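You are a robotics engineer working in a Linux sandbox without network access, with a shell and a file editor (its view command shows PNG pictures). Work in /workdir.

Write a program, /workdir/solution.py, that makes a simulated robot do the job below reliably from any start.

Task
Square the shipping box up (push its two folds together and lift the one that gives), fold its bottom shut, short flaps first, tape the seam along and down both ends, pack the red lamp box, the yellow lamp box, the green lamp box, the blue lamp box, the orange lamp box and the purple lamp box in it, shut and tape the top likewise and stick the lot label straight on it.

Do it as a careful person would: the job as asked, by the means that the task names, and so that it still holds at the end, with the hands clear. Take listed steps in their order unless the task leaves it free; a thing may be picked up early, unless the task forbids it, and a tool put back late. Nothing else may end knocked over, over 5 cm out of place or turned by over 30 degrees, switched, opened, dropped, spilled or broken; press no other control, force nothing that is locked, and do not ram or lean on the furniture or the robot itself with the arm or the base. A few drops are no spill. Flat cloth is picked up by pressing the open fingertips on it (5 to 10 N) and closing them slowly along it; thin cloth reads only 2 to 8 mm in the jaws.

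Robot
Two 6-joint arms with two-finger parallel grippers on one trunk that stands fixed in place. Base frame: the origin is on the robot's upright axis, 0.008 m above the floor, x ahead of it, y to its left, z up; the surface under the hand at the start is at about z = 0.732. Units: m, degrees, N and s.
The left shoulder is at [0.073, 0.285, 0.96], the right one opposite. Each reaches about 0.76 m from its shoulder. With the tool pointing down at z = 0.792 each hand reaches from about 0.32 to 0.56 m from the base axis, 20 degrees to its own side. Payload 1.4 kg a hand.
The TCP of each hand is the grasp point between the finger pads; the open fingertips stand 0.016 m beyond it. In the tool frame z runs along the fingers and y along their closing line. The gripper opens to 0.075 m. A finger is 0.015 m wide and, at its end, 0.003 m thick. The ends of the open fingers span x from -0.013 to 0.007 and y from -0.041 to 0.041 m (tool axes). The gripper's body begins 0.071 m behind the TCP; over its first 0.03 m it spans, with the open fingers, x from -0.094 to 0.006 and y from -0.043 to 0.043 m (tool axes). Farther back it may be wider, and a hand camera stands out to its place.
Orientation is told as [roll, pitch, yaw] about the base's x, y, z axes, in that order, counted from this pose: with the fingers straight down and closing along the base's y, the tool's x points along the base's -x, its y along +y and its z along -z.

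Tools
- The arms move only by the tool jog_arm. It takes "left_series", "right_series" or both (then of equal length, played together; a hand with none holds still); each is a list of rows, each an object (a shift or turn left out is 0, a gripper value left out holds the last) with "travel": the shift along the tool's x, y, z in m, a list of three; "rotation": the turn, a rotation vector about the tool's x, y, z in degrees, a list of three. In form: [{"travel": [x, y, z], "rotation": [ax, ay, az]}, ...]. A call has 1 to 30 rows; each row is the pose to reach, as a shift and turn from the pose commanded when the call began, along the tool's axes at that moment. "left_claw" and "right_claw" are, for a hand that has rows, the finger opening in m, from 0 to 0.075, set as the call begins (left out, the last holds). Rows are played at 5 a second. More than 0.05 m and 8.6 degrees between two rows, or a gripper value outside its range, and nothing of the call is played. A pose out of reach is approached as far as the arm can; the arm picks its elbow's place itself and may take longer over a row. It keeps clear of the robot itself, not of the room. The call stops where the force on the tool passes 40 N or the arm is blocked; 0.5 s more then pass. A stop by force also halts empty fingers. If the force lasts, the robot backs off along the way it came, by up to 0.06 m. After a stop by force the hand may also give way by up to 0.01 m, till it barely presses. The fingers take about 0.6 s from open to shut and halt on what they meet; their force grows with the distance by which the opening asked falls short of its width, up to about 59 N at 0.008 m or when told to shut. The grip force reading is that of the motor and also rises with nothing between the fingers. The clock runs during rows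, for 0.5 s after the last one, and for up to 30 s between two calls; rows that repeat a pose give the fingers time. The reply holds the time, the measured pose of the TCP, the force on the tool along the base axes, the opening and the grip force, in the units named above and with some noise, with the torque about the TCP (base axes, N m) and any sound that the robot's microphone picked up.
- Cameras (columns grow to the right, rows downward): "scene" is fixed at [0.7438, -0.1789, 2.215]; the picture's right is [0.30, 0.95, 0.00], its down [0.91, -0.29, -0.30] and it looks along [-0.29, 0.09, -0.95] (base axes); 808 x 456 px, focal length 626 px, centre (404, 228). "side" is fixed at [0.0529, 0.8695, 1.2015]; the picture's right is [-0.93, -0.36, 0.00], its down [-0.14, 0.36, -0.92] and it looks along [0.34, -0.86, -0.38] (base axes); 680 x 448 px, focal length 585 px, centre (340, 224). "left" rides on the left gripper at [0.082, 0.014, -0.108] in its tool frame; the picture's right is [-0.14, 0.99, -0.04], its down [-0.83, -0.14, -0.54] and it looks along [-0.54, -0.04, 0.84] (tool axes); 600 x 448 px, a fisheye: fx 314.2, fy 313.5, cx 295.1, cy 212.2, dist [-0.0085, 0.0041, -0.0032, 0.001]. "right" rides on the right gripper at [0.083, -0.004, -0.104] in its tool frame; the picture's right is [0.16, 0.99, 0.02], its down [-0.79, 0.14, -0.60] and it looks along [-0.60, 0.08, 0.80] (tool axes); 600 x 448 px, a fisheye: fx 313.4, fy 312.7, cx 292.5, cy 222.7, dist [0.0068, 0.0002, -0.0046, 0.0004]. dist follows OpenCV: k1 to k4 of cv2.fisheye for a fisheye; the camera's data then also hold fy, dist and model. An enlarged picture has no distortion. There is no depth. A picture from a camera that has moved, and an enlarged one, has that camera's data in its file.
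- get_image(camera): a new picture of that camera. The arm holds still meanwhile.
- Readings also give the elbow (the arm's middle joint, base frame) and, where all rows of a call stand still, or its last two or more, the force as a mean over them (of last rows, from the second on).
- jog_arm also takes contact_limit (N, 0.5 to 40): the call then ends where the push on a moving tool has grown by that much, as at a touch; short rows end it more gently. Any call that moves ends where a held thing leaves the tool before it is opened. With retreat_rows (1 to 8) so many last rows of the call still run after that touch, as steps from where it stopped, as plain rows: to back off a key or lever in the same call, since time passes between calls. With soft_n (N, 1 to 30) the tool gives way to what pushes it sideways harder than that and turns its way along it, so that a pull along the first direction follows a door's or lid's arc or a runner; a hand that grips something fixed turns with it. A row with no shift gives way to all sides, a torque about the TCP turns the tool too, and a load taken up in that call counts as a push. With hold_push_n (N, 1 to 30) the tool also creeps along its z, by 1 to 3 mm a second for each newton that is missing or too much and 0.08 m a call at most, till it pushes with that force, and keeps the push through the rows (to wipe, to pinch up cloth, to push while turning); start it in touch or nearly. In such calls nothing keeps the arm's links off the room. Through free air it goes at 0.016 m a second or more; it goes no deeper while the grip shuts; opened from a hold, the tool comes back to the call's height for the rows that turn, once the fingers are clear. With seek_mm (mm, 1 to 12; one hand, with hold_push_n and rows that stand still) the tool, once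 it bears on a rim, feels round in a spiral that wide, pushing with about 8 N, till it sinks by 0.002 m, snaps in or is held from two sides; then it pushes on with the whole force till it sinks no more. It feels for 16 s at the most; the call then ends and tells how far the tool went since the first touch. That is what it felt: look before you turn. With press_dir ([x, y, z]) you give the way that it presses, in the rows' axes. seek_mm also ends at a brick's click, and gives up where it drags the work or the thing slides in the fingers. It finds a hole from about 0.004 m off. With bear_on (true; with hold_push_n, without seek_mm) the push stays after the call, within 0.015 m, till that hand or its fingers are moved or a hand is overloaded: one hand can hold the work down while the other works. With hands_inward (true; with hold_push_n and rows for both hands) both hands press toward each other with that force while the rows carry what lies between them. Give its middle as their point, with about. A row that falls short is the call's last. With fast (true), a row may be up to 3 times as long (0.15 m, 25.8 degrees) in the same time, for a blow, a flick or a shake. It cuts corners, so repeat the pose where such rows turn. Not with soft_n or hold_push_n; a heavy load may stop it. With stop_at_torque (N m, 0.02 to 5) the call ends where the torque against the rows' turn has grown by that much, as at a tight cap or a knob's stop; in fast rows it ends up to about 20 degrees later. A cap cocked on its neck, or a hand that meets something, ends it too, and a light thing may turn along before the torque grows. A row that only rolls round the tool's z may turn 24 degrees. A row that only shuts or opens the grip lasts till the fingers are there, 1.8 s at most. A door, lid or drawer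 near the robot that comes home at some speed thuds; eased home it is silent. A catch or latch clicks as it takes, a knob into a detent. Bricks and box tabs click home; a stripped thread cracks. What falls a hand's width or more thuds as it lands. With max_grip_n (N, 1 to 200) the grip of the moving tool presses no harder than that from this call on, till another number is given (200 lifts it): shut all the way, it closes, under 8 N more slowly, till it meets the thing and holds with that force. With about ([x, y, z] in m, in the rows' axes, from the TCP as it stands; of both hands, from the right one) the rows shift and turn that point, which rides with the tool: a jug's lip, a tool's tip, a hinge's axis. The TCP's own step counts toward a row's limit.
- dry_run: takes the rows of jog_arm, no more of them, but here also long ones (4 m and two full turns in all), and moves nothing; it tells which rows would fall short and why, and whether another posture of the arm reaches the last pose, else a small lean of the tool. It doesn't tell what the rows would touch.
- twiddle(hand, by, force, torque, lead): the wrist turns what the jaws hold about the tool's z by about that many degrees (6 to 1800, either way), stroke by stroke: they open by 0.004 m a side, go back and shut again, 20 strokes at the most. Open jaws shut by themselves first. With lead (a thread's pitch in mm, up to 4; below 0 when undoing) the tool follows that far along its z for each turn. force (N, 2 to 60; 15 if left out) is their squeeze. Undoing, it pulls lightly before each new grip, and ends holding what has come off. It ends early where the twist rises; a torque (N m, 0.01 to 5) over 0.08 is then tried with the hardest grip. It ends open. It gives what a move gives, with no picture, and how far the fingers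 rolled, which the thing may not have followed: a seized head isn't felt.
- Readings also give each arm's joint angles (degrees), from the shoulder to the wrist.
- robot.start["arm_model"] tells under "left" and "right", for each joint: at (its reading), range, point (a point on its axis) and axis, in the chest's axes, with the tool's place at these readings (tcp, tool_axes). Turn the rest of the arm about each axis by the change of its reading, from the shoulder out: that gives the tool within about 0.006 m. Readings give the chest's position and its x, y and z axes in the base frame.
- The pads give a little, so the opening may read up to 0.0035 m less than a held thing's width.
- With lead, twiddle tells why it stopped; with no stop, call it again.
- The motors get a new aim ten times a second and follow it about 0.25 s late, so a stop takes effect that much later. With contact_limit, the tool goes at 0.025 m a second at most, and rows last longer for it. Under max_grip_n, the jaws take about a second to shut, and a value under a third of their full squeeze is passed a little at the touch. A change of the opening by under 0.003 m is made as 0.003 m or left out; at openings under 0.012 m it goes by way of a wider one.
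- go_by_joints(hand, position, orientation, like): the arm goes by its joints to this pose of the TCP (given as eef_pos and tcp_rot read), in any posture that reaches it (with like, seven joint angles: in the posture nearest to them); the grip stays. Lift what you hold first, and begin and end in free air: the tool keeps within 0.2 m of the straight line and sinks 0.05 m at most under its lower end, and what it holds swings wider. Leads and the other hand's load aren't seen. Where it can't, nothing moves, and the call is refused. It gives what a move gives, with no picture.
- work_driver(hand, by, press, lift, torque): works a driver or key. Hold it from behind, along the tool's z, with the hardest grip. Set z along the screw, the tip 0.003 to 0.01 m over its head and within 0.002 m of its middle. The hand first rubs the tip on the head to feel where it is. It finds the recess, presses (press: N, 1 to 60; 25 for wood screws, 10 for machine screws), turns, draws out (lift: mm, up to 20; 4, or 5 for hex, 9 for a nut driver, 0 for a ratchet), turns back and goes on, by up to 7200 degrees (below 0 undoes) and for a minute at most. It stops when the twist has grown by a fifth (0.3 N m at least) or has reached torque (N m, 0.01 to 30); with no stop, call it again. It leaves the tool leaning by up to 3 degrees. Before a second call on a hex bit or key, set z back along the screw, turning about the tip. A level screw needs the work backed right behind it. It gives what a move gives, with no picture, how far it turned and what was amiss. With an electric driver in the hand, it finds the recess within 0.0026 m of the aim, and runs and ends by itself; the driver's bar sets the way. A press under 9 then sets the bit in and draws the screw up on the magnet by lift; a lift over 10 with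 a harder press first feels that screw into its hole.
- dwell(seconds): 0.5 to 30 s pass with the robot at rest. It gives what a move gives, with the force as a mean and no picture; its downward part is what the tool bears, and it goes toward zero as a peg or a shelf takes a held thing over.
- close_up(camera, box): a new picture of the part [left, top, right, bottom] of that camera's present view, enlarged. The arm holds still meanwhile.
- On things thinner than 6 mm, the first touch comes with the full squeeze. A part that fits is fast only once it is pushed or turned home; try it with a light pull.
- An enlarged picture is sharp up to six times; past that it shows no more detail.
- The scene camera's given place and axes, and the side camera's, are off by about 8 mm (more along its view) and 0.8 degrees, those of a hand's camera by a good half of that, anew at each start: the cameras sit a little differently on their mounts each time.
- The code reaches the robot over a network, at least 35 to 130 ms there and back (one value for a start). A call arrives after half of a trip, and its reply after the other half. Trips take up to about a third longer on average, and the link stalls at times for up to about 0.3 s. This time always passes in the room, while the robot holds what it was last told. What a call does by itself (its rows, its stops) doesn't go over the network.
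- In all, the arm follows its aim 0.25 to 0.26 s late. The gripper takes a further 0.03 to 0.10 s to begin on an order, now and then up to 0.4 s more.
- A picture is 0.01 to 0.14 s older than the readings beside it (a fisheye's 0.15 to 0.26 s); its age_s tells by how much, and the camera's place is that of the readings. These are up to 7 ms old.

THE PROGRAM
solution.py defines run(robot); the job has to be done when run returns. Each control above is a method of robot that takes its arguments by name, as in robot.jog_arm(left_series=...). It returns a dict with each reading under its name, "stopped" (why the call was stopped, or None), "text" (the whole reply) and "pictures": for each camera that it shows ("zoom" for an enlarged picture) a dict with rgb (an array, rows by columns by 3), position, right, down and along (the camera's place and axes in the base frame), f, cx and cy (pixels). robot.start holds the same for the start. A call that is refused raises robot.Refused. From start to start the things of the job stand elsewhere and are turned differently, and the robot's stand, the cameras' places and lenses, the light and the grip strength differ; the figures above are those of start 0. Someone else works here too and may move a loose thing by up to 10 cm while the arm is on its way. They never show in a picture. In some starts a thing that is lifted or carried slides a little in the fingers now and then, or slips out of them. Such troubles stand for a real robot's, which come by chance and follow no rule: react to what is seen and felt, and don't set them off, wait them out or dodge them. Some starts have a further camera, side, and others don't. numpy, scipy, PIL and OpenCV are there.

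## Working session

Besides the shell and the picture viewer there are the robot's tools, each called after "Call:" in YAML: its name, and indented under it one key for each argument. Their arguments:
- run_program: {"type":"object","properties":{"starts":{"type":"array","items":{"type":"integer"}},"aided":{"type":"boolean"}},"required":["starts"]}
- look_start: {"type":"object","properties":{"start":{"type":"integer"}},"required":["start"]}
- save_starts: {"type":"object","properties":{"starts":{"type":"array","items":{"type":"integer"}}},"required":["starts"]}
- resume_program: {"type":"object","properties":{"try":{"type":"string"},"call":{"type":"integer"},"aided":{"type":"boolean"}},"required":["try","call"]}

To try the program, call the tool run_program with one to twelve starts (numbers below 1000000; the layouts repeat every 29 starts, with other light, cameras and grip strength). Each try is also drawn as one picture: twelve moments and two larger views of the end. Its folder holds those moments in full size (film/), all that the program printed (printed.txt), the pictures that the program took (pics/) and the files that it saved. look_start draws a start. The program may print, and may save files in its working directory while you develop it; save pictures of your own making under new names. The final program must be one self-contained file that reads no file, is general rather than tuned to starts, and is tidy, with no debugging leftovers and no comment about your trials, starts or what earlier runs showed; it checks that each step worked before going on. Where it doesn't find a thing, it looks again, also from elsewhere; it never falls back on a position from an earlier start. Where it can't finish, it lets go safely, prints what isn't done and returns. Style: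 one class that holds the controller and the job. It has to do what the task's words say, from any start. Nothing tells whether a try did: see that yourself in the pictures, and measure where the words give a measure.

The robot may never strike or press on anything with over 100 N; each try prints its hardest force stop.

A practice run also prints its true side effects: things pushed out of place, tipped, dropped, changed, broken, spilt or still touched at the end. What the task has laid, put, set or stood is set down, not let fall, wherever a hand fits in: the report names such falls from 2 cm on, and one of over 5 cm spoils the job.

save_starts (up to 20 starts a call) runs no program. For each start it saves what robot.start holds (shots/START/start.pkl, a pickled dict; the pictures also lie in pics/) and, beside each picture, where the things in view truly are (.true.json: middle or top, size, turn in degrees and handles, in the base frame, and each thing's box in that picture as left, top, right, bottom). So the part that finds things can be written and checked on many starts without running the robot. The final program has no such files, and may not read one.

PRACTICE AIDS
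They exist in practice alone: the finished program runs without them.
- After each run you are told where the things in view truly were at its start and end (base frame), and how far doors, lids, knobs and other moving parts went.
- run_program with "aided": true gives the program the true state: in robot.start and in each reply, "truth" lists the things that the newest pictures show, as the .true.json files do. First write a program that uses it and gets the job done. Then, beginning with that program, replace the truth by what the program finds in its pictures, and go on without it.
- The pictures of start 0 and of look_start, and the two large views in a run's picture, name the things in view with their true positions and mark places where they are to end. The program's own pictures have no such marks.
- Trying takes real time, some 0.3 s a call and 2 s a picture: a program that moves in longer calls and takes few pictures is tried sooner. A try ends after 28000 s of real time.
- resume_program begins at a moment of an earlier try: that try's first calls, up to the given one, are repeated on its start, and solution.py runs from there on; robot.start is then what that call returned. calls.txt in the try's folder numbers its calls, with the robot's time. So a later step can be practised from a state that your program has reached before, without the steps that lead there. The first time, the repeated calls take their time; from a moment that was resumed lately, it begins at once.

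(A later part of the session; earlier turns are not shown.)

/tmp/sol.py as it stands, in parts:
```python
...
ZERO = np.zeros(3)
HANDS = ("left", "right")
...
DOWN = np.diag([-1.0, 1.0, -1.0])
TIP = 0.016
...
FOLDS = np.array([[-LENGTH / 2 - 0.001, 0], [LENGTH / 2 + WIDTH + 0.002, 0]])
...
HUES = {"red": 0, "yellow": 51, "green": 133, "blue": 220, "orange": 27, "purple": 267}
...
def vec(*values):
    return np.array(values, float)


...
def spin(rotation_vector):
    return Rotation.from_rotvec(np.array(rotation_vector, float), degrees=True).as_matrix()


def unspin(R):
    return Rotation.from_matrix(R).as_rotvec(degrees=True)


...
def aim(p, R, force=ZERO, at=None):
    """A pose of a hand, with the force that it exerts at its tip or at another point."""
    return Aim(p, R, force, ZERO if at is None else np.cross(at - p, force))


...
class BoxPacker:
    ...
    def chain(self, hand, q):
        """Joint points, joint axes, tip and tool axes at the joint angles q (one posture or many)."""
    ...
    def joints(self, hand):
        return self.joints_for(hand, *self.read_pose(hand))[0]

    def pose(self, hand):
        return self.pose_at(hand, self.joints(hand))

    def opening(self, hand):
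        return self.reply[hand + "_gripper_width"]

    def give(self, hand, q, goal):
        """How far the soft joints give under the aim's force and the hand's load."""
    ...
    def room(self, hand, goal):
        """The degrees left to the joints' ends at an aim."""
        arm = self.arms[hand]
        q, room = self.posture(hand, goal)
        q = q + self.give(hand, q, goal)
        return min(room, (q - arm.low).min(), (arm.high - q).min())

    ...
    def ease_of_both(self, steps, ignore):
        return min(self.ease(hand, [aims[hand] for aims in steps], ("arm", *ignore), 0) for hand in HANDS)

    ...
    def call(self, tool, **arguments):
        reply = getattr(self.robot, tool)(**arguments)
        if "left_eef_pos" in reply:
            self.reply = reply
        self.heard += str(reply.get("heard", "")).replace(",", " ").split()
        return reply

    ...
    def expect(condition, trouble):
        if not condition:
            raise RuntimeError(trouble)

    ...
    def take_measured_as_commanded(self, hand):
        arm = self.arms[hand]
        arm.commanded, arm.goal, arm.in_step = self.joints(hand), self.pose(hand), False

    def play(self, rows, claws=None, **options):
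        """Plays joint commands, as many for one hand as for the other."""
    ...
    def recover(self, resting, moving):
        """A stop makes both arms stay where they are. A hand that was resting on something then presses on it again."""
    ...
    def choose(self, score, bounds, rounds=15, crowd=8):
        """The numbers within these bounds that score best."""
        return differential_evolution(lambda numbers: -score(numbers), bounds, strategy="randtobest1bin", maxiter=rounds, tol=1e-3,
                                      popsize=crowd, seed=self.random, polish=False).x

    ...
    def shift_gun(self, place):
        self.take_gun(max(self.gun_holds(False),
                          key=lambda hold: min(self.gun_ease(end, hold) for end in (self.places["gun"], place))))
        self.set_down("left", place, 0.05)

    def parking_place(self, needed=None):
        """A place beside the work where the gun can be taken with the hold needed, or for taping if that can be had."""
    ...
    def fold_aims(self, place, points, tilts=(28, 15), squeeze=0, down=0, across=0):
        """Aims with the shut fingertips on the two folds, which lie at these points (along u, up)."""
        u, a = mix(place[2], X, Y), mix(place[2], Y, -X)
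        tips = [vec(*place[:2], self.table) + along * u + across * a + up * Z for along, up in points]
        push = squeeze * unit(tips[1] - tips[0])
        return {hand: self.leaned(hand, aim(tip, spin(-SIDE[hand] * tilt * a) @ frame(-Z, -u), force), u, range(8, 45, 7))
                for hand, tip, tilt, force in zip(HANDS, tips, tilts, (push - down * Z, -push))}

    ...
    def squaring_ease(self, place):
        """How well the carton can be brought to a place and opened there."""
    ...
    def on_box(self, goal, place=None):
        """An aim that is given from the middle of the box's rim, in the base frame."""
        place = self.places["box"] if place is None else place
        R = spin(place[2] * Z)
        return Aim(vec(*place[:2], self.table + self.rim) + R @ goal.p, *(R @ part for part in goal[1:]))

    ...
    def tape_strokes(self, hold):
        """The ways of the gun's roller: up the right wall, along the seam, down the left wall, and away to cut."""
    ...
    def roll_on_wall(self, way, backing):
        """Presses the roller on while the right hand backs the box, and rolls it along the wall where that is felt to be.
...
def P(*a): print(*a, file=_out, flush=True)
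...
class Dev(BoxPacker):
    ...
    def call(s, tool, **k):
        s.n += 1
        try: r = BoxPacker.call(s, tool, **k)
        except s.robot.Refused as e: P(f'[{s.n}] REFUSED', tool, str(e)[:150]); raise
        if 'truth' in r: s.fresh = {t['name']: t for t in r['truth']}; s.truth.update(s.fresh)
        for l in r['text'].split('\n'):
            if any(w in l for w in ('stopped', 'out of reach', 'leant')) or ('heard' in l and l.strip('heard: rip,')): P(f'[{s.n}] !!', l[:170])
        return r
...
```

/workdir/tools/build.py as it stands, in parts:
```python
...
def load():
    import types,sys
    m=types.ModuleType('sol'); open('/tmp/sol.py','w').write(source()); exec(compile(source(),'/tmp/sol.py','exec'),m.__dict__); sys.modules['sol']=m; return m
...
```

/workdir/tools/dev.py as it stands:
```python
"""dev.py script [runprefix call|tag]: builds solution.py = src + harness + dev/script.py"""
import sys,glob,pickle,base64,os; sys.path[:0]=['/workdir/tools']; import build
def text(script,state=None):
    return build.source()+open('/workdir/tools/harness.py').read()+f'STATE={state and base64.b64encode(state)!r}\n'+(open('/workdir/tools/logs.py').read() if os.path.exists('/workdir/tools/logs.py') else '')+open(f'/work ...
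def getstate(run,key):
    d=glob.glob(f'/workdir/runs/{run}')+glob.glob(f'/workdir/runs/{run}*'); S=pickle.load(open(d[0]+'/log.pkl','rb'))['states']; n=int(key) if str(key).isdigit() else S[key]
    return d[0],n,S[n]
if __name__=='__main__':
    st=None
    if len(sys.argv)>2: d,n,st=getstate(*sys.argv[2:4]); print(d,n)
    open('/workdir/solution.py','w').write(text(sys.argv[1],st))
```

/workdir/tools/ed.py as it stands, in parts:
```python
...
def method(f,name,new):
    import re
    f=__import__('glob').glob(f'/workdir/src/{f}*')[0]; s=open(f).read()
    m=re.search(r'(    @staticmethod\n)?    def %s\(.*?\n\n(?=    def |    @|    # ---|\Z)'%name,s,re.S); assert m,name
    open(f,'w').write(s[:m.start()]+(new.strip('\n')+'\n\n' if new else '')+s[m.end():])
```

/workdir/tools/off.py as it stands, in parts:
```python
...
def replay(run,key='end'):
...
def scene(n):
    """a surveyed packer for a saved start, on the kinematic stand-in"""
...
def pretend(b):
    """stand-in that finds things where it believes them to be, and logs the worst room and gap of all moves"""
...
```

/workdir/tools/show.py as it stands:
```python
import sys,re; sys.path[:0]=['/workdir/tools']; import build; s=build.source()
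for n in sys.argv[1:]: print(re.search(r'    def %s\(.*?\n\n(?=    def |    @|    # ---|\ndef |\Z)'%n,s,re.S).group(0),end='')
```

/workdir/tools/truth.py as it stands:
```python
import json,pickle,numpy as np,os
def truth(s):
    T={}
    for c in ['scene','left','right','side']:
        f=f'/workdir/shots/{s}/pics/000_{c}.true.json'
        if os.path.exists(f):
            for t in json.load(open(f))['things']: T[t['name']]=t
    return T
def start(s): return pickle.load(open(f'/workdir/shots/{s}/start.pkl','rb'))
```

```bash
cd /workdir && cat tools/ed.py && grep -n "take_measured_as_commanded\|check_loads" src/*.py && cat > /tmp/e1.py <<'EOF'
import sys; sys.path.insert(0,'/workdir/tools')
from ed import *
method('20','play','''    def play(self, rows, claws=None, **options):
        """Plays joint commands, as many for one hand as for the other."""
        rows = {hand: np.vstack([self.arms[hand].commanded, q]) for hand, q in rows.items()}
        pieces = 1
        for hand, q in rows.items():
            p, R = self.chain(hand, np.linspace(q[:-1], q[1:], 11))[2:]
            shifts = np.linalg.norm(np.diff(p, axis=0), axis=2)
            turns = np.degrees(np.linalg.norm(np.diff(R, axis=0), axis=(2, 3))) / np.sqrt(2)
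            pieces = np.maximum(pieces, np.ceil(10 * np.maximum(shifts / 0.045, turns / 8).max(0)))
            self.arms[hand].claw = (claws or {}).get(hand, self.arms[hand].claw)
        rows = {hand: np.vstack([q[0], *(np.linspace(a, b, int(n) + 1)[1:] for a, b, n in zip(q, q[1:], pieces))])
                for hand, q in rows.items()}
        count = int(pieces.sum())
        for done in range(0, count, 30):
            arguments = {hand + "_claw": float(claw) for hand, claw in (claws or {}).items()}
            lags = {hand: arm.commanded - self.joints(hand) for hand, arm in self.arms.items()}
            for hand, q in rows.items():
                p, R = self.chain(hand, q[done:done + 31])[2:]
                travels = (p - TIP * R[:, :, 2] - p[0]) @ R[0] + TIP * Z
                arguments[hand + "_series"] = [{"travel": travel.tolist(), "rotation": turn.tolist()}
                                               for travel, turn in zip(travels[1:], unspin(R[0].T @ R[1:]))]
                self.arms[hand].commanded = q[done:done + 31][-1]
            reply = self.call("jog_arm", **arguments, **options)
            stopped = reply["stopped"]
            if stopped:
                row = min(int(stopped.split()[3]) if stopped.split()[3].isdigit() else 30, count - done)
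                self.recover({hand: q[done + max(0, row - 2)] for hand, q in rows.items()}, lags)
                self.check_loads()
                self.expect("held thing" in stopped, "a move was cut short: " + stopped)
                return self.play({hand: q[done + row:] for hand, q in rows.items()}, claws, **options)
            self.check_loads()
            if "out of reach" in reply["text"]:
                self.call("dwell", seconds=0.8)
                for hand in rows:
                    self.take_measured_as_commanded(hand)
                raise RuntimeError("a pose was out of reach")
''')
method('20','recover','''    def recover(self, reached, lags):
        """A stop makes both arms aim at where they then are, so that they sag and cease to press. This takes that into account."""
        self.call("dwell", seconds=0.8)
        for hand, arm in sorted(self.arms.items(), key=lambda item: item[0] not in reached):
            wanted, arm.in_step = reached.get(hand, arm.commanded), False
            arm.commanded = wanted - lags[hand]
            if hand not in reached:
                self.play({hand: [wanted]})
            elif not self.bears(hand):
                self.take_measured_as_commanded(hand)
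''')
method('20','check_loads','''    def bears(self, hand):
        return bool(self.arms[hand].load) and self.opening(hand) > 0.014

    def check_loads(self):
        for hand, arm in self.arms.items():
            if arm.load and arm.load.weight and not self.bears(hand):
                self.fallen, arm.load = (hand, arm.load.name), None
                raise InterruptedError(f"a thing has slipped out of the {hand} hand")
''')
method('20','take_measured_as_commanded','''    def take_measured_as_commanded(self, hand):
        arm, q = self.arms[hand], self.joints(hand)
        arm.goal, arm.in_step = self.pose(hand), False
        arm.commanded = q + self.bears(hand) * self.give(hand, q, arm.goal)
''')
EOF
./py /tmp/e1.py; ./py tools/show.py __init__ opening joints
```

```text
def sub(f,a,b,n=1):
    f='/workdir/'+f if '/' in f else __import__('glob').glob(f'/workdir/src/{f}*')[0]; s=open(f).read()
    assert s.count(a)>=1 and (n==0 or s.count(a)==n),(f,a,s.count(a)); open(f,'w').write(s.replace(a,b))
def method(f,name,new):
    import re
    f=__import__('glob').glob(f'/workdir/src/{f}*')[0]; s=open(f).read()
    m=re.search(r'(    @staticmethod\n)?    def %s\(.*?\n\n(?=    def |    @|    # ---|\Z)'%name,s,re.S); assert m,name
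    open(f,'w').write(s[:m.start()]+(new.strip('\n')+'\n\n' if new else '')+s[m.end():])
src/00_head.py:161:            self.take_measured_as_commanded(hand)
src/20_motion.py:25:    def take_measured_as_commanded(self, hand):
src/20_motion.py:57:            self.check_loads()
src/20_motion.py:68:            self.take_measured_as_commanded(hand)
src/20_motion.py:74:    def check_loads(self):
    def __init__(self, robot):
        self.robot = robot
        self.reply = robot.start
        self.random = np.random.default_rng(0)
        self.arms = {hand: self.read_arm(hand) for hand in HANDS}
        for hand, arm in self.arms.items():
            model = robot.start["arm_model"][hand]
            axes = np.array(model["tool_axes"]).T
            tip = np.add(model["tcp"], robot.start["chest position"]) + TIP * axes[:, 2]
            arm.zero = arm.sign * (self.joints_for(hand, tip, axes)[0] - np.array(model["at"])[JOINTS])
            self.take_measured_as_commanded(hand)
        self.lenses = dict(robot.start["pictures"])
        self.camera_errors = {camera: np.zeros(6) for camera in self.lenses}
        self.mounts = {camera: self.mount_of(camera, picture) for camera, picture in self.lenses.items()}
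        self.card = {}
        self.heard = []
        self.table = 0.74
        self.clutter = []
        self.inland = None
        self.places = {}
        self.home = None
        self.fallen = None
        self.fold_heights = itertools.cycle((0.01, 0.0115, 0.0085, 0.0105, 0.013))
        self.rim = ON_FLAPS
        self.flaps = 0, 0, 0, 0
        self.obstacles = {
            "robot": [Block(vec(0.02, 0, 0.84), np.eye(3), vec(0.135, 0.455, 0.035)),
                      Block(vec(-0.05, 0, 1.3), np.eye(3), vec(0.05, 0.05, 0.45))],
            "room": [Block(vec(0.8, 0, 0.42), np.eye(3), vec(0.6, 1, 0.42)),
                     Block(vec(1.1, 0, 0.5), np.eye(3), vec(0.5, 1, 0.5)),
                     Block(vec(0, -1.12, 1), np.eye(3), vec(2, 0.5, 1))]}

    def opening(self, hand):
        return self.reply[hand + "_gripper_width"]

    def joints(self, hand):
        return self.joints_for(hand, *self.read_pose(hand))[0]
```

```bash
cd /workdir && cat > /tmp/c29.py <<'EOF'
import sys; sys.path.insert(0,'/workdir/tools')
from off import *
import pickle
S=pickle.load(open('/workdir/runs/117_start23/log.pkl','rb'))['states']
for k in sorted(k for k in S if isinstance(k,int) and k>=91):
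    b,v=replay('117_start23',k)
    pl=b.places['carton']
    outside = FOLDS + vec((-0.011, 0.003), (0.011, 0.003))
    above, beside = (b.fold_aims(pl, outside + (0, up)) for up in (0.1, 0))
    print(k,pl,b.places['yellow'][:3],round(b.ease_of_both([beside],['carton']),2),round(b.squaring_ease(pl),2),[np.linalg.norm(b.pose(h).p-above[h].p).round(3) for h in HANDS],[round(b.room(h,beside[h]),1) for h in HANDS],[round(b.room(h,above[h]),1) for h in HANDS])
EOF
./py /tmp/c29.py; ./py tools/show.py ease ease_of_both things_moved
```

```text
91 [   0.567     0.1481 -121.5814] [ 0.4137 -0.1208 16.3899] -2.23 -4.06 [np.float64(0.349), np.float64(0.398)] [np.float64(-13.4), np.float64(63.6)] [np.float64(-19.0), np.float64(48.7)]
92 [   0.567     0.1481 -121.5814] [ 0.4137 -0.1208 16.3899] -2.23 -4.06 [np.float64(0.032), np.float64(0.398)] [np.float64(-13.4), np.float64(63.6)] [np.float64(-19.0), np.float64(48.7)]
93 [   0.567     0.1481 -121.5814] [ 0.4137 -0.1208 16.3899] -2.23 -4.06 [np.float64(0.033), np.float64(0.033)] [np.float64(-13.4), np.float64(63.6)] [np.float64(-19.0), np.float64(48.7)]
94 [   0.567     0.1481 -121.5814] [ 0.4137 -0.1208 16.3899] -2.23 -4.06 [np.float64(0.033), np.float64(0.033)] [np.float64(-13.4), np.float64(63.6)] [np.float64(-19.0), np.float64(48.7)]
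95 [   0.5671    0.1479 -121.4583] [ 0.4137 -0.1208 16.3899] -2.18 -4.02 [np.float64(0.033), np.float64(0.034)] [np.float64(-13.1), np.float64(63.8)] [np.float64(-18.7), np.float64(48.7)]
96 [   0.5671    0.1479 -121.4583] [ 0.4399 -0.1364 16.7173] -2.18 -4.02 [np.float64(0.019), np.float64(0.034)] [np.float64(-13.1), np.float64(63.8)] [np.float64(-18.7), np.float64(48.7)]
97 [   0.5671    0.1479 -121.4583] [ 0.4399 -0.1364 16.7173] -2.18 -4.02 [np.float64(0.02), np.float64(0.021)] [np.float64(-13.1), np.float64(63.8)] [np.float64(-18.7), np.float64(48.7)]
98 [   0.5671    0.1479 -121.4583] [ 0.4399 -0.1364 16.7173] -2.18 -4.02 [np.float64(0.02), np.float64(0.021)] [np.float64(-13.1), np.float64(63.8)] [np.float64(-18.7), np.float64(48.7)]
99 [   0.5671    0.148  -121.4509] [ 0.4399 -0.1364 16.7173] -2.18 -4.01 [np.float64(0.02), np.float64(0.021)] [np.float64(-13.1), np.float64(63.8)] [np.float64(-18.7), np.float64(48.7)]
100 [   0.5671    0.148  -121.4509] [ 0.4399 -0.1364 16.7173] -2.18 -4.01 [np.float64(0.099), np.float64(0.1)] [np.float64(-13.1), np.float64(63.8)] [np.float64(-18.7), np.float64(48.7)]
101 [   0.5671    0.148  -121.4509] [ 0.4399 -0.1364 16.7173] -2.18 -4.01 [np.float64(0.104), np.float64(0.101)] [np.float64(-13.1), np.float64(63.8)] [np.float64(-18.7), np.float64(48.7)]
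102 [   0.5671    0.148  -121.4509] [ 0.4399 -0.1364 16.7173] -2.18 -4.01 [np.float64(0.24), np.float64(0.176)] [np.float64(-13.1), np.float64(63.8)] [np.float64(-18.7), np.float64(48.7)]
103 [   0.5671    0.148  -121.4509] [ 0.4399 -0.1364 16.7173] -2.18 -4.01 [np.float64(0.24), np.float64(0.149)] [np.float64(-13.1), np.float64(63.8)] [np.float64(-18.7), np.float64(48.7)]
104 [  0.4714   0.2127 -64.6904] [ 0.4399 -0.1364 16.7173] 0.18 1.74 [np.float64(0.004), np.float64(0.025)] [np.float64(59.2), np.float64(21.4)] [np.float64(48.3), np.float64(31.4)]
105 [  0.4714   0.2127 -64.6904] [ 0.4399 -0.1364 16.7173] 0.18 1.74 [np.float64(0.004), np.float64(0.007)] [np.float64(59.2), np.float64(21.4)] [np.float64(48.3), np.float64(31.4)]
106 [  0.4714   0.2127 -64.6904] [ 0.4399 -0.1364 16.7173] 0.18 1.74 [np.float64(0.004), np.float64(0.007)] [np.float64(59.2), np.float64(21.4)] [np.float64(48.3), np.float64(31.4)]
107 [  0.485    0.2142 -68.1873] [ 0.4399 -0.1364 16.7173] -0.78 0.78 [np.float64(0.001), np.float64(0.007)] [np.float64(60.6), np.float64(26.7)] [np.float64(43.8), np.float64(13.8)]
108 [  0.485    0.2142 -68.1873] [ 0.4399 -0.1364 16.7173] -0.78 0.78 [np.float64(0.002), np.float64(0.007)] [np.float64(60.6), np.float64(26.7)] [np.float64(43.8), np.float64(13.8)]
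109 [  0.485    0.2142 -68.1873] [ 0.4399 -0.1364 16.7173] -0.78 0.78 [np.float64(0.002), np.float64(0.007)] [np.float64(60.6), np.float64(26.7)] [np.float64(43.8), np.float64(13.8)]
110 [  0.4852   0.2143 -68.1969] [ 0.4399 -0.1364 16.7173] -0.75 0.81 [np.float64(0.002), np.float64(0.007)] [np.float64(60.6), np.float64(26.6)] [np.float64(43.8), np.float64(13.6)]
111 [  0.4852   0.2143 -68.1969] [ 0.4399 -0.1364 16.7173] -0.75 0.81 [np.float64(0.002), np.float64(0.002)] [np.float64(60.6), np.float64(26.6)] [np.float64(43.8), np.float64(13.6)]
112 [  0.4852   0.2143 -68.1969] [ 0.4399 -0.1364 16.7173] -0.75 0.81 [np.float64(0.002), np.float64(0.002)] [np.float64(60.6), np.float64(26.6)] [np.float64(43.8), np.float64(13.6)]
113 [  0.4852   0.2143 -68.1969] [ 0.4399 -0.1364 16.7173] -0.75 0.81 [np.float64(0.002), np.float64(0.002)] [np.float64(60.6), np.float64(26.6)] [np.float64(43.8), np.float64(13.6)]
114 [  0.4852   0.2143 -68.1753] [ 0.4399 -0.1364 16.7173] -0.73 0.82 [np.float64(0.002), np.float64(0.002)] [np.float64(60.6), np.float64(26.5)] [np.float64(43.8), np.float64(13.5)]
115 [  0.4852   0.2143 -68.1753] [ 0.4399 -0.1364 16.7173] -0.73 0.82 [np.float64(0.002), np.float64(0.002)] [np.float64(60.6), np.float64(26.5)] [np.float64(43.8), np.float64(13.5)]
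116 [  0.4852   0.2143 -68.1753] [ 0.4399 -0.1364 16.7173] -0.73 0.82 [np.float64(0.002), np.float64(0.002)] [np.float64(60.6), np.float64(26.5)] [np.float64(43.8), np.float64(13.5)]
117 [  0.4852   0.2143 -68.1753] [ 0.4399 -0.1364 16.7173] -0.73 0.82 [np.float64(0.002), np.float64(0.002)] [np.float64(60.6), np.float64(26.5)] [np.float64(43.8), np.float64(13.5)]
118 [  0.4852   0.2143 -68.1722] [ 0.4399 -0.1364 16.7173] -0.73 0.83 [np.float64(0.002), np.float64(0.002)] [np.float64(60.6), np.float64(26.5)] [np.float64(43.8), np.float64(13.5)]
    def ease(self, hand, aims, ignore=(), claw=None, touch=("table",)):
        """How well a hand can take these aims: 1 with room to spare, below 0 where it can't."""
        room = min(self.room(hand, goal) for goal in aims)
        if room < -15:
            return room / 5
        gap = self.clearance(hand, np.array([self.posture(hand, goal)[0] for goal in aims]), ignore, claw, touch).min()
        return min(1, room / 8) / 2 + min(1, gap / 0.015) / 2 + min(0, room / 8, gap / 0.008)

    def ease_of_both(self, steps, ignore):
        return min(self.ease(hand, [aims[hand] for aims in steps], ("arm", *ignore), 0) for hand in HANDS)

    def things_moved(self):
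        """Looks over the lamp boxes that stand on the table, and tells whether one has been moved."""
        view, moved = self.look("scene", self.patch(vec(0.48, -0.3, self.table), 0.25, 0.35, 0.05).reshape(-1, 3)), False
        for name in HUES.keys() & self.obstacles.keys():
            place = self.spot_lamp(name, view, self.places[name], 0.12)
            if place is not None and np.linalg.norm((place - self.places[name])[:2]) > 0.012:
                moved = True
                self.note(name, place)
        return moved
```

View /workdir/runs/117_start23/film.png

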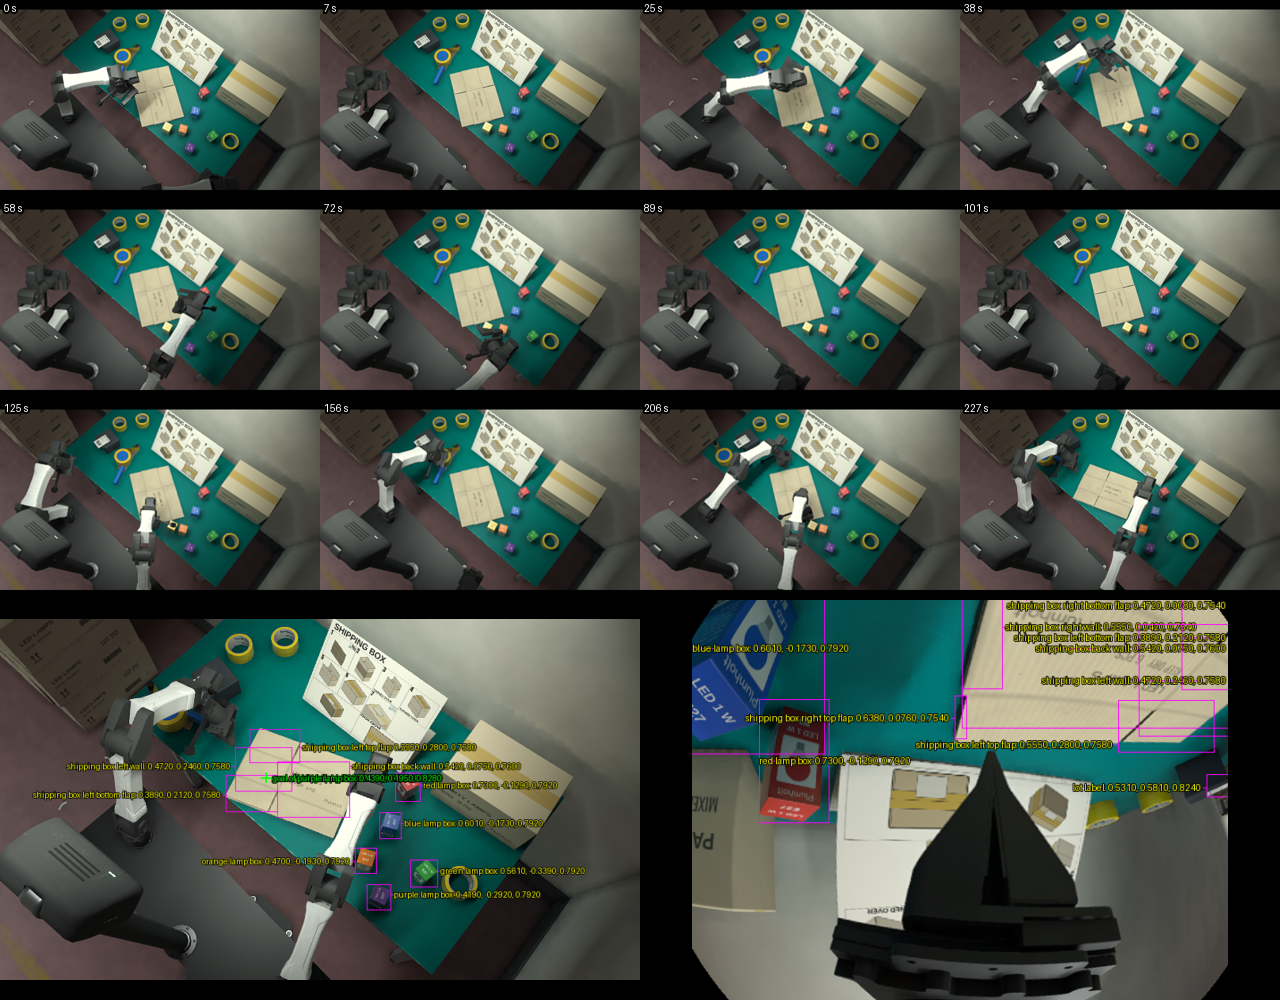

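```bash
cd /workdir && cat tools/off.py && cat /tmp/c28.py && cat tools/both.sh && ./py tools/show.py choose
```

```text
"""offline access: from off import *; b,views=replay(run[,key])"""
import sys,os,glob,types; sys.path[:0]=['/workdir/tools']; import build,dev
os.makedirs('/tmp/dry',exist_ok=True); os.chdir('/tmp/dry')
_src=build.source()+open('/workdir/tools/harness.py').read(); open('/tmp/sol.py','w').write(_src); exec(compile(_src,'/tmp/sol.py','exec'))
def replay(run,key='end'):
    d,n,st=dev.getstate(run,key); b=Dev(SimpleNamespace(start={}),pickle.loads(zlib.decompress(st)))
    if not hasattr(b,"card"): b.card=dict.fromkeys(b.lenses,b.colours["card"])
    V=_unpack(pickle.load(open(d+'/log.pkl','rb'))['views'])
    F=sorted([f for f in glob.glob(d+'/pics/*.png') if '/000_' not in f],key=lambda f:int(f.split('/')[-1].split('_')[0]))[-len(V):]
    for v,f in zip(V,F):
        v.watched=getattr(v,'watched',v.camera); v.rgb=cv2.imread(f)[...,::-1].copy()
        if not hasattr(v,'postures'): c=Dev(SimpleNamespace(start={}),pickle.loads(zlib.decompress(dev.getstate(run,v.n)[2]))); v.postures=[(h,c.joints(h),.075) for h in HANDS]
    return b,V
def draw(b,v,solids,im=None,col=(0,0,255)):
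    im=v.rgb[...,::-1].copy() if im is None else im; _,w,n=b.outline(v,solids,3)
    for p in b.project(v,w@np.vstack(solids)): cv2.circle(im,tuple(np.round(p).astype(int).tolist()),1,col,-1)
    return im
def mont(ims,cols,size=None):
    size=size or ims[0].shape[1::-1]; ims=[cv2.resize(i if i.ndim==3 else cv2.cvtColor(np.uint8(127+127*i),cv2.COLOR_GRAY2BGR),size,interpolation=cv2.INTER_AREA) for i in ims]; ims+=[ims[0]*0]*(-len(ims)%cols)
    cv2.imwrite('/workdir/view/a.png',np.vstack([np.hstack(ims[i:i+cols]) for i in range(0,len(ims),cols)]))
import truth as T
def shot(n):
    """a packer on a saved start whose looks give the start pictures"""
    import dry2
    b=Dev(dry2.Fake(T.start(n))); b.truth=T.truth(n); b.table=min(t['foot_top_z'][0] for t in b.truth.values() if 'foot_top_z' in t)
    return b
def calibrated(run):
    b,V=replay(run); f=f'/tmp/cal_{run}.pkl'
    if not os.path.exists(f): b.flat,m=b.adjust(V[3:],b.flat); pickle.dump(b.state(),open(f,'wb'))
    b=Dev(SimpleNamespace(start={}),pickle.loads(zlib.decompress(pickle.load(open(f,'rb'))))); return b,V
def scene(n):
    """a surveyed packer for a saved start, on the kinematic stand-in"""
    b=shot(n); v=b.look('scene'); b.learn_card_colour(v); f=f'/workdir/shots/{n}/scene.pkl'; t=b.truth
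    if not os.path.exists(f):
        i=t['shipping box inside']; pl={'carton':vec(*(vec(*i['top'])+.049*mix(i['yaw']+90,X,Y))[:2],i['yaw'])}; A=[];B=[]
        def pair(p,q,z): 
            if p is not None and np.linalg.norm(p[:2]-q[:2])<.045: A.append(b.project(v,vec(*p[:2],z))); B.append(vec(*q[:2],z))
        pair(b.spot_carton(v,pl['carton'],.06),pl['carton'],b.table+.01)
        l=t['lot label']; pl['label']=vec(*l['centre'][:2],l['yaw'],.075); pair(b.spot_label(v,pl['label'],.06),pl['label'],b.table+.075)
        for k in HUES:
            l=t.get(k+' lamp box') or T.truth((n+29)%58).get(k+' lamp box') if n<11 or n>28 else t.get(k+' lamp box')
            if l: pl[k]=vec(*l['centre'][:2],l['yaw'],*l['size'][1:]); pair(b.spot_lamp(k,v,pl[k],.05),pl[k],b.table+pl[k][4])
        def r(x): b.camera_errors['scene']=x*(.008,.008,.015,.6,.6,.6); return np.r_[(b.project(v,np.array(B))-A).ravel(),x]
        r(least_squares(r,np.zeros(6),loss='soft_l1').x)
        g=b.spot_gun(v,vec(.46,.33,0),.28)
        if n==12: g=replay('076_start12')[0].places['gun']
        if n==23: c,V=calibrated('075_start23'); g=c.spot_gun(V[1],vec(.46,.33,0),.28)
        if g is None: sh=lambda p:b.gun_faces(*b.lying_gun(p)); g=b.search(v,b.hue_likeness(v,'blue'),sh,vec(.46,.33,0),.28,np.arange(-90,90,3))[0]
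        pl['gun']=g; pickle.dump((b.camera_errors['scene'],pl),open(f,'wb'))
    b.camera_errors['scene'],pl=pickle.load(open(f,'rb'))
    for k,p in pl.items(): b.note(k,p)
    b.map_table([v]); b.top_view=b.sample(v.rgb,b.project(v,b.patch(vec(.5,0,b.table),.4,.75,.0038)))[::-1,::-1,::-1].copy()
    for h in HANDS: b.stand_back(h)
    return b
def plot(b,blocks,col=(0,0,255),im=None):
    im=b.top_view if im is None else im
    for k in blocks: c=corners(k); cv2.polylines(im,[cv2.convexHull(np.int32(np.c_[.75-c[:,1],.9-c[:,0]]/.0038))],True,col)
    return im
def label(im,t): cv2.putText(im,str(t),(3,im.shape[0]-5),0,.42,(255,255,255)); return im
def pretend(b):
    """stand-in that finds things where it believes them to be, and logs the worst room and gap of all moves"""
    b.locate=lambda name,hand,*a,**k:b.places[name]; b.things_moved=lambda:False; b.expect=b.follow_box=b.peek=b.mark=lambda *a,**k:None; b.seat=lambda *a:np.zeros(6); b.roller_miss=lambda:ZERO; b.aligned_strokes=lambda:b.tape_strokes(b.arms['left'].load.hold); b.unroll=lambda w:b.work(w,.006) or 5; b.look=lambda *a:None; b.log=[]; mv=b.move; fo=b.fold; b.short=b.peek; b.fold=lambda *a:fo(*a) or True; ro=b.roll_on_wall; b.roll_on_wall=lambda *a:ro(*a) or True
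    def move(ways,*a,**k):
        rows=b.between(ways,.02,8); mv(ways,*a,**k); f=[f for f in traceback.extract_stack() if f.filename=='/tmp/sol.py' and f.name not in('move_both','work','fold','unroll','roll_on_wall')][-1]; who=(__import__('re').findall(r'strokes(\.\w+)',f.line)+[f.name])[0]
        Q={h:np.array([b.posture(h,g)[0] for g in rows[h]]) for h in ways}
        for h in ways:
            room=min(b.room(h,g) for g in rows[h]); B=b.balls(h,Q[h])[:,2:]
            gaps={n:min(block_gap(B,x).min() for x in bl) for n,bl in b.obstacles.items() if n not in('carton','box','table')}
            gaps['clutter']=b.gap(B,list(b.obstacles)).min(); o=OTHER[h]; C=[b.command(h,g) for g in rows[h]]
            gaps['arm']=min(ball_gap(b.balls(h,q,None,False),b.balls(o,b.command(o,rows[o][i]) if o in ways else b.arms[o].commanded,None,False)) for i,q in enumerate(C))-.02
            gaps['load']=min(ball_gap(b.balls(h,q),b.balls(o,Q[o][i] if o in ways else b.posture(o,b.arms[o].goal)[0])) for i,q in enumerate(Q[h]))
            gaps['table']=block_gap(B,b.obstacles['table'][0]).min()+.012
            n=min(gaps,key=gaps.get); b.log.append((who,h,room,n,gaps[n]))
    b.move=move; b.opening=lambda h:getattr(b,'W',0.021); return b
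def issues(b,skip=()):
    o={}
    for who,h,room,n,g in b.log:
        if room<0: k=f'{who}/{h[0]}/room'; o[k]=min(o.get(k,0),round(room))
        if g<.004 and (who,n) not in skip: k=f'{who}/{h[0]}/{n}'; o[k]=min(o.get(k,9),round(g*1000))
    return ' '.join(f'{k}:{v}' for k,v in o.items())
def squared(n,fresh=False):
    """a stand-in packer after the squaring"""
    import dry2
    f=f'/workdir/shots/{n}/squared.pkl'; b=pretend(scene(n))
    if fresh or not os.path.exists(f):
        b.crack_open=lambda p:1; b.spot_carton=lambda v,g,r:g; b.home=b.places['gun']; b.shift_gun(b.parking_place()); b.square_up(); pickle.dump((b.places,b.home),open(f,'wb'))
    pl,b.home=pickle.load(open(f,'rb'))
    for k,p in pl.items(): b.note(k,p)
    b.log=[]; return b
unpack=_unpack
from off import *
for n in map(int,sys.argv[1:]):
    b=pretend(scene(n)); b.obstacles.pop('carton'); b.obstacles.pop('gun'); w=b.work_place(); b.rim=ON_BOTTOM; b.note('box',w); b.W=.046; b.log=[]
    if not all(k in b.places for k in HUES): continue
    tl=b.take_lamp; sd=b.set_down; E=[]
    def take(k):
        h=b.best_lamp_hold(k); E.append('%s%.1f/%d'%(k[0],b.lamp_ease(k,b.places[k],h),np.degrees(np.arccos(-h.R[2,2]))+.5)); return tl(k)
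    def down(h,p,c): l=b.arms[h].load; sd(h,p,c); E.append('>(%.2f,%.2f)%.1f'%(*p[:2],b.lamp_ease(l.name,p,l.hold)))
    b.take_lamp=take; b.set_down=down
    try:
        b.bring_box_to_lamps(); pl=b.places['box']; E.append('BOX inland %.3f'%b.on_map(b.inland,pl))
        for k,s in zip(HUES,SLOTS): b.pack(k,s)
    except RuntimeError as e: E.append(str(e))
    print(n,*E,issues(b,[(w,k) for w in ('take','set_down','release') for k in HUES]),flush=True)
#!/bin/bash
# runs a script over all layouts on two cores
cd /workdir; export OMP_NUM_THREADS=1 OPENBLAS_NUM_THREADS=1
./py $1 $(seq 0 14) > /tmp/o1 2>&1 & ./py $1 $(seq 15 29) > /tmp/o2 2>&1; wait; cat /tmp/o1 /tmp/o2 | cut -c1-${2:-220}
    def choose(self, score, bounds, rounds=15, crowd=8):
        """The numbers within these bounds that score best."""
        return differential_evolution(lambda numbers: -score(numbers), bounds, strategy="randtobest1bin", maxiter=rounds, tol=1e-3,
                                      popsize=crowd, seed=self.random, polish=False).x
```

```bash
cd /workdir && cat > /tmp/c30.py <<'EOF'
import sys; sys.path.insert(0,'/workdir/tools')
from off import *
for n in map(int,sys.argv[1:]):
    b=pretend(scene(n)); b.home=b.places['gun']; b.shift_gun(b.parking_place())
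    B=[(0.39, 0.53), (-0.08, 0.28), (-115, -60)]
    best=b.choose(b.squaring_ease,B,12,14); e=b.squaring_ease(best); e0=b.squaring_ease(b.places['carton'])
    L=sorted([k for k in HUES if k in b.places],key=lambda k:-b.places[k][1])
    out=[]
    for k in L[:2]:
        b.obstacles.pop(k); q=b.choose(b.squaring_ease,B,12,14); out.append('| -%s%s %s %.2f'%(k[0],b.places[k][:2].round(2),q.round(2),b.squaring_ease(q)))
        if e>2.7: break
    print(n,'%.2f'%e0,best.round(2),'%.2f'%e,*out,flush=True)
EOF
(bash tools/both.sh /tmp/c30.py > /tmp/c30.out 2>&1 &) ; cat > dev/d45.py <<'EOF'
def main(s):
    call=s.call
    def logged(tool,**k):
        r=call(tool,**k); p=s.pose('left'); x=(p.p + p.R @ s.arms['left'].load.point - s.on_box(aim(ZERO, DOWN)).p) @ spin(s.places['box'][2] * Z)
        P(s.n,tool,(x*1000).round(),s.joints('left').round(1),s.joints('right').round(1),r.get('right_gripper_width'),r.get('right_grasp_force')); return r
    s.call=logged
    st=s.tape_strokes(s.arms['left'].load.hold)
    P(s.roll_on_wall(st.down,st.back_end))
    del s.call
EOF
cd tools && ../py dev.py d45 117_start22 211
```

```text
/workdir/runs/117_start22 211
```

Call:
resume_program:
  try: "117_start22"
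  call: 211
  aided: true

```text
start 22: the program ran to its end; ended at 453 s after 15 calls; force stops 0; side effects: small carton front bottom is still touched; sc gun is still touched; picture: runs/118_start22/film.png
truly, at the start (base frame, m): red lamp box middle [0.641, -0.19, 0.778], turned 123.0 degrees; shipping box inside top [0.467, 0.16, 0.813], turned -70.0 degrees; yellow lamp box middle [0.604, -0.34, 0.778], turned -70.0 degrees; green lamp box middle [0.609, -0.123, 0.778], turned 75.0 degrees; blue lamp box middle [0.534, -0.281, 0.778], turned 120.0 degrees; orange lamp box middle [0.437, -0.16, 0.778], turned 161.0 degrees; purple lamp box middle [0.429, -0.283, 0.778], turned 83.0 degrees; lot label middle [0.41, 0.549, 0.809], turned -83.0 degrees; shipping box left bottom flap middle [0.417, 0.18, 0.742], turned to 0.0 degrees (shut 90.0, open 0.0); shipping box front bottom flap middle [0.426, 0.145, 0.736], turned to 0.0 degrees (shut 90.0, open 0.0); shipping box back bottom flap middle [0.476, 0.004, 0.745], turned to 0.0 degrees (shut 90.0, open 0.0); shipping box left wall middle [0.502, 0.21, 0.742], turned to 2.0 degrees (shut 90.0, open 0.0); shipping box right bottom flap middle [0.492, -0.027, 0.739], turned to -0.0 degrees (shut 90.0, open 0.0); shipping box back wall middle [0.565, 0.036, 0.745], turned to 178.0 degrees (shut 90.0, open 0.0); shipping box left top flap middle [0.587, 0.241, 0.742], turned to 0.0 degrees (shut 90.0, open 0.0); shipping box front top flap middle [0.602, 0.209, 0.736], turned to 0.0 degrees (shut 90.0, open 0.0)
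truly, at the end (base frame, m): shipping box middle [0.354, 0.047, 0.866], turned -64.0 degrees; red lamp box middle [0.641, -0.19, 0.778], turned 123.0 degrees; shipping box inside top [0.423, 0.08, 0.915], turned -64.0 degrees; yellow lamp box middle [0.604, -0.34, 0.778], turned -70.0 degrees; green lamp box middle [0.609, -0.123, 0.778], turned 75.0 degrees; blue lamp box middle [0.534, -0.281, 0.778], turned 120.0 degrees; orange lamp box middle [0.437, -0.16, 0.778], turned 161.0 degrees; purple lamp box middle [0.429, -0.283, 0.778], turned 83.0 degrees; lot label middle [0.41, 0.549, 0.809], turned -83.0 degrees; shipping box right bottom flap middle [0.458, 0.011, 0.917], turned to 90.0 degrees (shut 90.0, open 0.0); shipping box right wall middle [0.474, -0.024, 0.866], turned to 87.4 degrees (shut 90.0, open 0.0); blue tape gun middle [0.34, 0.26, 0.991], turned -64.0 degrees; shipping box front bottom flap middle [0.389, 0.063, 0.921], turned to 90.3 degrees (shut 90.0, open 0.0); shipping box back bottom flap middle [0.461, 0.091, 0.921], turned to 90.2 degrees (shut 90.0, open 0.0); shipping box right top flap middle [0.473, -0.024, 0.776], turned to -0.0 degrees (shut 90.0, open 0.0); shipping box back wall middle [0.496, 0.107, 0.866], turned to 92.6 degrees (shut 90.0, open 0.0)
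truly, parts that move: shipping box left bottom flap turns from 90 (shut) to 0 (open) degrees: 0 at the start, 0 to 111.4 on the way, 90 at the end; shipping box front bottom flap turns from 90 (shut) to 0 (open) degrees: 0 at the start, -3.9 to 90.3 on the way, 90.3 at the end; shipping box back bottom flap turns from 90 (shut) to 0 (open) degrees: 0 at the start, -7.8 to 90.3 on the way, 90.2 at the end; shipping box left wall turns from 90 (shut) to 0 (open) degrees: 2 at the start, 2 to 135 on the way, 87.4 at the end; shipping box right bottom flap turns from 90 (shut) to 0 (open) degrees: -0 at the start, -0 to 107.3 on the way, 90 at the end; shipping box back wall turns from 90 (shut) to 0 (open) degrees: 178 at the start, 45 to 178 on the way, 92.6 at the end; shipping box left top flap turns from 90 (shut) to 0 (open) degrees: 0 at the start, 0 to 0.1 on the way, 0.1 at the end; shipping box front top flap turns from 90 (shut) to 0 (open) degrees: 0 at the start, 0 to 5.6 on the way, 1.7 at the end
```

```bash
cd /workdir && cat runs/118*/out.txt | cut -c1-200; cat /tmp/c30.out
```

```text
[212] !! stopped in row 1 (right hand): the held thing left the tool; the commanded pose is now the measured one
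212 jog_arm [-147.  -16.  -66.] [-14.9 -61.9 156.3  15.   83.8  48.6] [19.8 30.8 91.7 19.4 48.3 19.8] 0.0356 0.0
213 dwell [-147.  -16.  -66.] [-15.1 -61.9 156.2  15.   83.5  48.6] [19.8 30.9 91.6 19.7 48.9 19.7] 0.0356 0.1
214 jog_arm [-131.   -1.  -32.] [-12.3 -63.5 154.9  12.2  85.4  51.1] [20.2 31.3 91.7 21.  50.3 19.3] 0.0364 3.5
215 jog_arm [-129.   -2.  -31.] [-12.  -63.3 154.8  12.1  85.2  51.1] [20.3 31.3 91.7 21.  50.1 19.5] 0.036 2.6
216 jog_arm [-127.   -3.  -29.] [-11.4 -63.7 154.8  12.   85.5  51.3] [20.6 31.5 91.7 21.1 49.4 19.8] 0.036 1.6
   press [-1. -3. -3.] [-3. -4. -2.] 14
217 jog_arm [-127.   -2.  -30.] [-11.3 -63.6 154.7  12.   85.7  51.2] [20.6 31.5 91.8 21.  49.4 19.8] 0.0346 2.5
 -30218 jog_arm [-126.   -3.  -27.] [-11.4 -63.5 154.1  12.6  85.5  51.3] [20.6 31.5 91.8 21.  49.5 19.8] 0.0346 3.1
 -27219 jog_arm [-126.   -3.  -22.] [-11.4 -63.  152.8  13.4  85.5  51.3] [20.6 31.5 91.8 21.  49.5 19.8] 0.0346 3.1
 -22220 jog_arm [-127.   -8.  -31.] [-12.  -63.8 154.6  13.2  84.6  51.3] [20.6 31.5 91.8 21.  49.5 19.8] 0.0346 3.3
 -31R221 jog_arm [-127.   -7.  -40.] [-12.3 -64.2 156.5  11.7  84.2  51.2] [20.6 31.5 91.8 21.  49.5 19.8] 0.0346 2.9
 -40222 jog_arm [-127.   -7.  -49.] [-12.1 -64.6 158.6  10.1  84.5  51.2] [20.6 31.5 91.8 21.  49.5 19.8] 0.0346 3.1
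 -49R223 jog_arm [-127.   -7.  -58.] [-12.1 -65.1 160.6   8.6  84.5  51.2] [20.6 31.5 91.8 21.  49.5 19.8] 0.0346 3.5
 -58224 jog_arm [-127.   -6.  -66.] [-12.2 -65.3 162.4   7.   84.4  51.2] [20.6 31.5 91.8 21.  49.5 19.8] 0.0346 2.6
 -66225 jog_arm [-128.   -4.  -67.] [-12.  -65.3 162.7   6.6  85.   51. ] [20.5 31.4 91.8 20.9 49.7 19.8] 0.0346 3.8
226 jog_arm [-131.    1.  -64.] [-12.6 -65.9 162.9   5.9  85.   50.7] [20.3 31.5 91.5 21.6 49.9 19.8] 0.0346 4.9
True

== [226] t=453.4 end
```

```bash
cd /workdir && cat > dev/d45.py <<'EOF'
def main(s):
    call=s.call; s.cl=.035
    def logged(tool,**k):
        if 'right_series' in k: s.cl+=0.0001; k['right_claw']=s.cl
        r=call(tool,**k); p=s.pose('left'); x=(p.p + p.R @ s.arms['left'].load.point - s.on_box(aim(ZERO, DOWN)).p) @ spin(s.places['box'][2] * Z)
        P(s.n,tool,(x*1000).round(),r.get('right_gripper_width'),r.get('right_grasp_force')); return r
    s.call=logged
    st=s.tape_strokes(s.arms['left'].load.hold)
    P(s.reply['right_gripper_width'],s.reply['right_grasp_force'])
    P(s.roll_on_wall(st.down,st.back_end))
    del s.call
EOF
cd tools && ../py dev.py d45 117_start22 211
```

```text
/workdir/runs/117_start22 211
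```

Call:
resume_program:
  try: "117_start22"
  call: 211
  aided: true

```text
start 22: the program ran to its end; ended at 453 s after 15 calls; force stops 0; side effects: small carton front bottom is still touched; sc gun is still touched; picture: runs/119_start22/film.png
truly, at the start (base frame, m): red lamp box middle [0.641, -0.19, 0.778], turned 123.0 degrees; shipping box inside top [0.467, 0.16, 0.813], turned -70.0 degrees; yellow lamp box middle [0.604, -0.34, 0.778], turned -70.0 degrees; green lamp box middle [0.609, -0.123, 0.778], turned 75.0 degrees; blue lamp box middle [0.534, -0.281, 0.778], turned 120.0 degrees; orange lamp box middle [0.437, -0.16, 0.778], turned 161.0 degrees; purple lamp box middle [0.429, -0.283, 0.778], turned 83.0 degrees; lot label middle [0.41, 0.549, 0.809], turned -83.0 degrees; shipping box left bottom flap middle [0.417, 0.18, 0.742], turned to 0.0 degrees (shut 90.0, open 0.0); shipping box front bottom flap middle [0.426, 0.145, 0.736], turned to 0.0 degrees (shut 90.0, open 0.0); shipping box back bottom flap middle [0.476, 0.004, 0.745], turned to 0.0 degrees (shut 90.0, open 0.0); shipping box left wall middle [0.502, 0.21, 0.742], turned to 2.0 degrees (shut 90.0, open 0.0); shipping box right bottom flap middle [0.492, -0.027, 0.739], turned to -0.0 degrees (shut 90.0, open 0.0); shipping box back wall middle [0.565, 0.036, 0.745], turned to 178.0 degrees (shut 90.0, open 0.0); shipping box left top flap middle [0.587, 0.241, 0.742], turned to 0.0 degrees (shut 90.0, open 0.0); shipping box front top flap middle [0.602, 0.209, 0.736], turned to 0.0 degrees (shut 90.0, open 0.0)
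truly, at the end (base frame, m): shipping box middle [0.355, 0.046, 0.866], turned -64.0 degrees; red lamp box middle [0.641, -0.19, 0.778], turned 123.0 degrees; shipping box inside top [0.424, 0.08, 0.915], turned -64.0 degrees; yellow lamp box middle [0.604, -0.34, 0.778], turned -70.0 degrees; green lamp box middle [0.609, -0.123, 0.778], turned 75.0 degrees; blue lamp box middle [0.534, -0.281, 0.778], turned 120.0 degrees; orange lamp box middle [0.437, -0.16, 0.778], turned 161.0 degrees; purple lamp box middle [0.429, -0.283, 0.778], turned 83.0 degrees; lot label middle [0.41, 0.549, 0.809], turned -83.0 degrees; shipping box right bottom flap middle [0.459, 0.011, 0.917], turned to 90.0 degrees (shut 90.0, open 0.0); shipping box right wall middle [0.474, -0.024, 0.866], turned to 87.4 degrees (shut 90.0, open 0.0); blue tape gun middle [0.34, 0.261, 0.992], turned -64.0 degrees; shipping box back bottom flap middle [0.461, 0.091, 0.921], turned to 90.2 degrees (shut 90.0, open 0.0); shipping box front bottom flap middle [0.389, 0.063, 0.921], turned to 90.3 degrees (shut 90.0, open 0.0); shipping box right top flap middle [0.474, -0.024, 0.776], turned to -0.0 degrees (shut 90.0, open 0.0); shipping box back wall middle [0.496, 0.107, 0.866], turned to 92.6 degrees (shut 90.0, open 0.0)
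truly, parts that move: shipping box left bottom flap turns from 90 (shut) to 0 (open) degrees: 0 at the start, 0 to 0 on the way, 0 at the end; shipping box front bottom flap turns from 90 (shut) to 0 (open) degrees: 0 at the start, 0 to 90.3 on the way, 90.3 at the end; shipping box back bottom flap turns from 90 (shut) to 0 (open) degrees: 0 at the start, 0 to 90.3 on the way, 90.2 at the end; shipping box left wall turns from 90 (shut) to 0 (open) degrees: 2 at the start, 2 to 2 on the way, 2 at the end; shipping box right bottom flap turns from 90 (shut) to 0 (open) degrees: -0 at the start, -0 to 90 on the way, 90 at the end; shipping box back wall turns from 90 (shut) to 0 (open) degrees: 178 at the start, 92.6 to 178 on the way, 92.6 at the end; shipping box left top flap turns from 90 (shut) to 0 (open) degrees: 0 at the start, 0 to 0 on the way, 0 at the end; shipping box front top flap turns from 90 (shut) to 0 (open) degrees: 0 at the start, 0 to 0 on the way, 0 at the end
```

```bash
cd /workdir && cat runs/119*/out.txt | cut -c1-200 | head -8; cat /tmp/c30.out
```

```text
0.0356 2.8
[212] !! stopped in row 1 (right hand): the held thing left the tool; the commanded pose is now the measured one
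212 jog_arm [-147.  -16.  -66.] 0.0346 0.0
213 dwell [-147.  -16.  -66.] 0.0346 0.1
[214] !! heard: snap, rip
214 jog_arm [-130.   -2.  -33.] 0.0353 3.5
215 jog_arm [-128.   -3.  -31.] 0.0349 2.5
216 jog_arm [-127.   -4.  -30.] 0.0349 1.4
```

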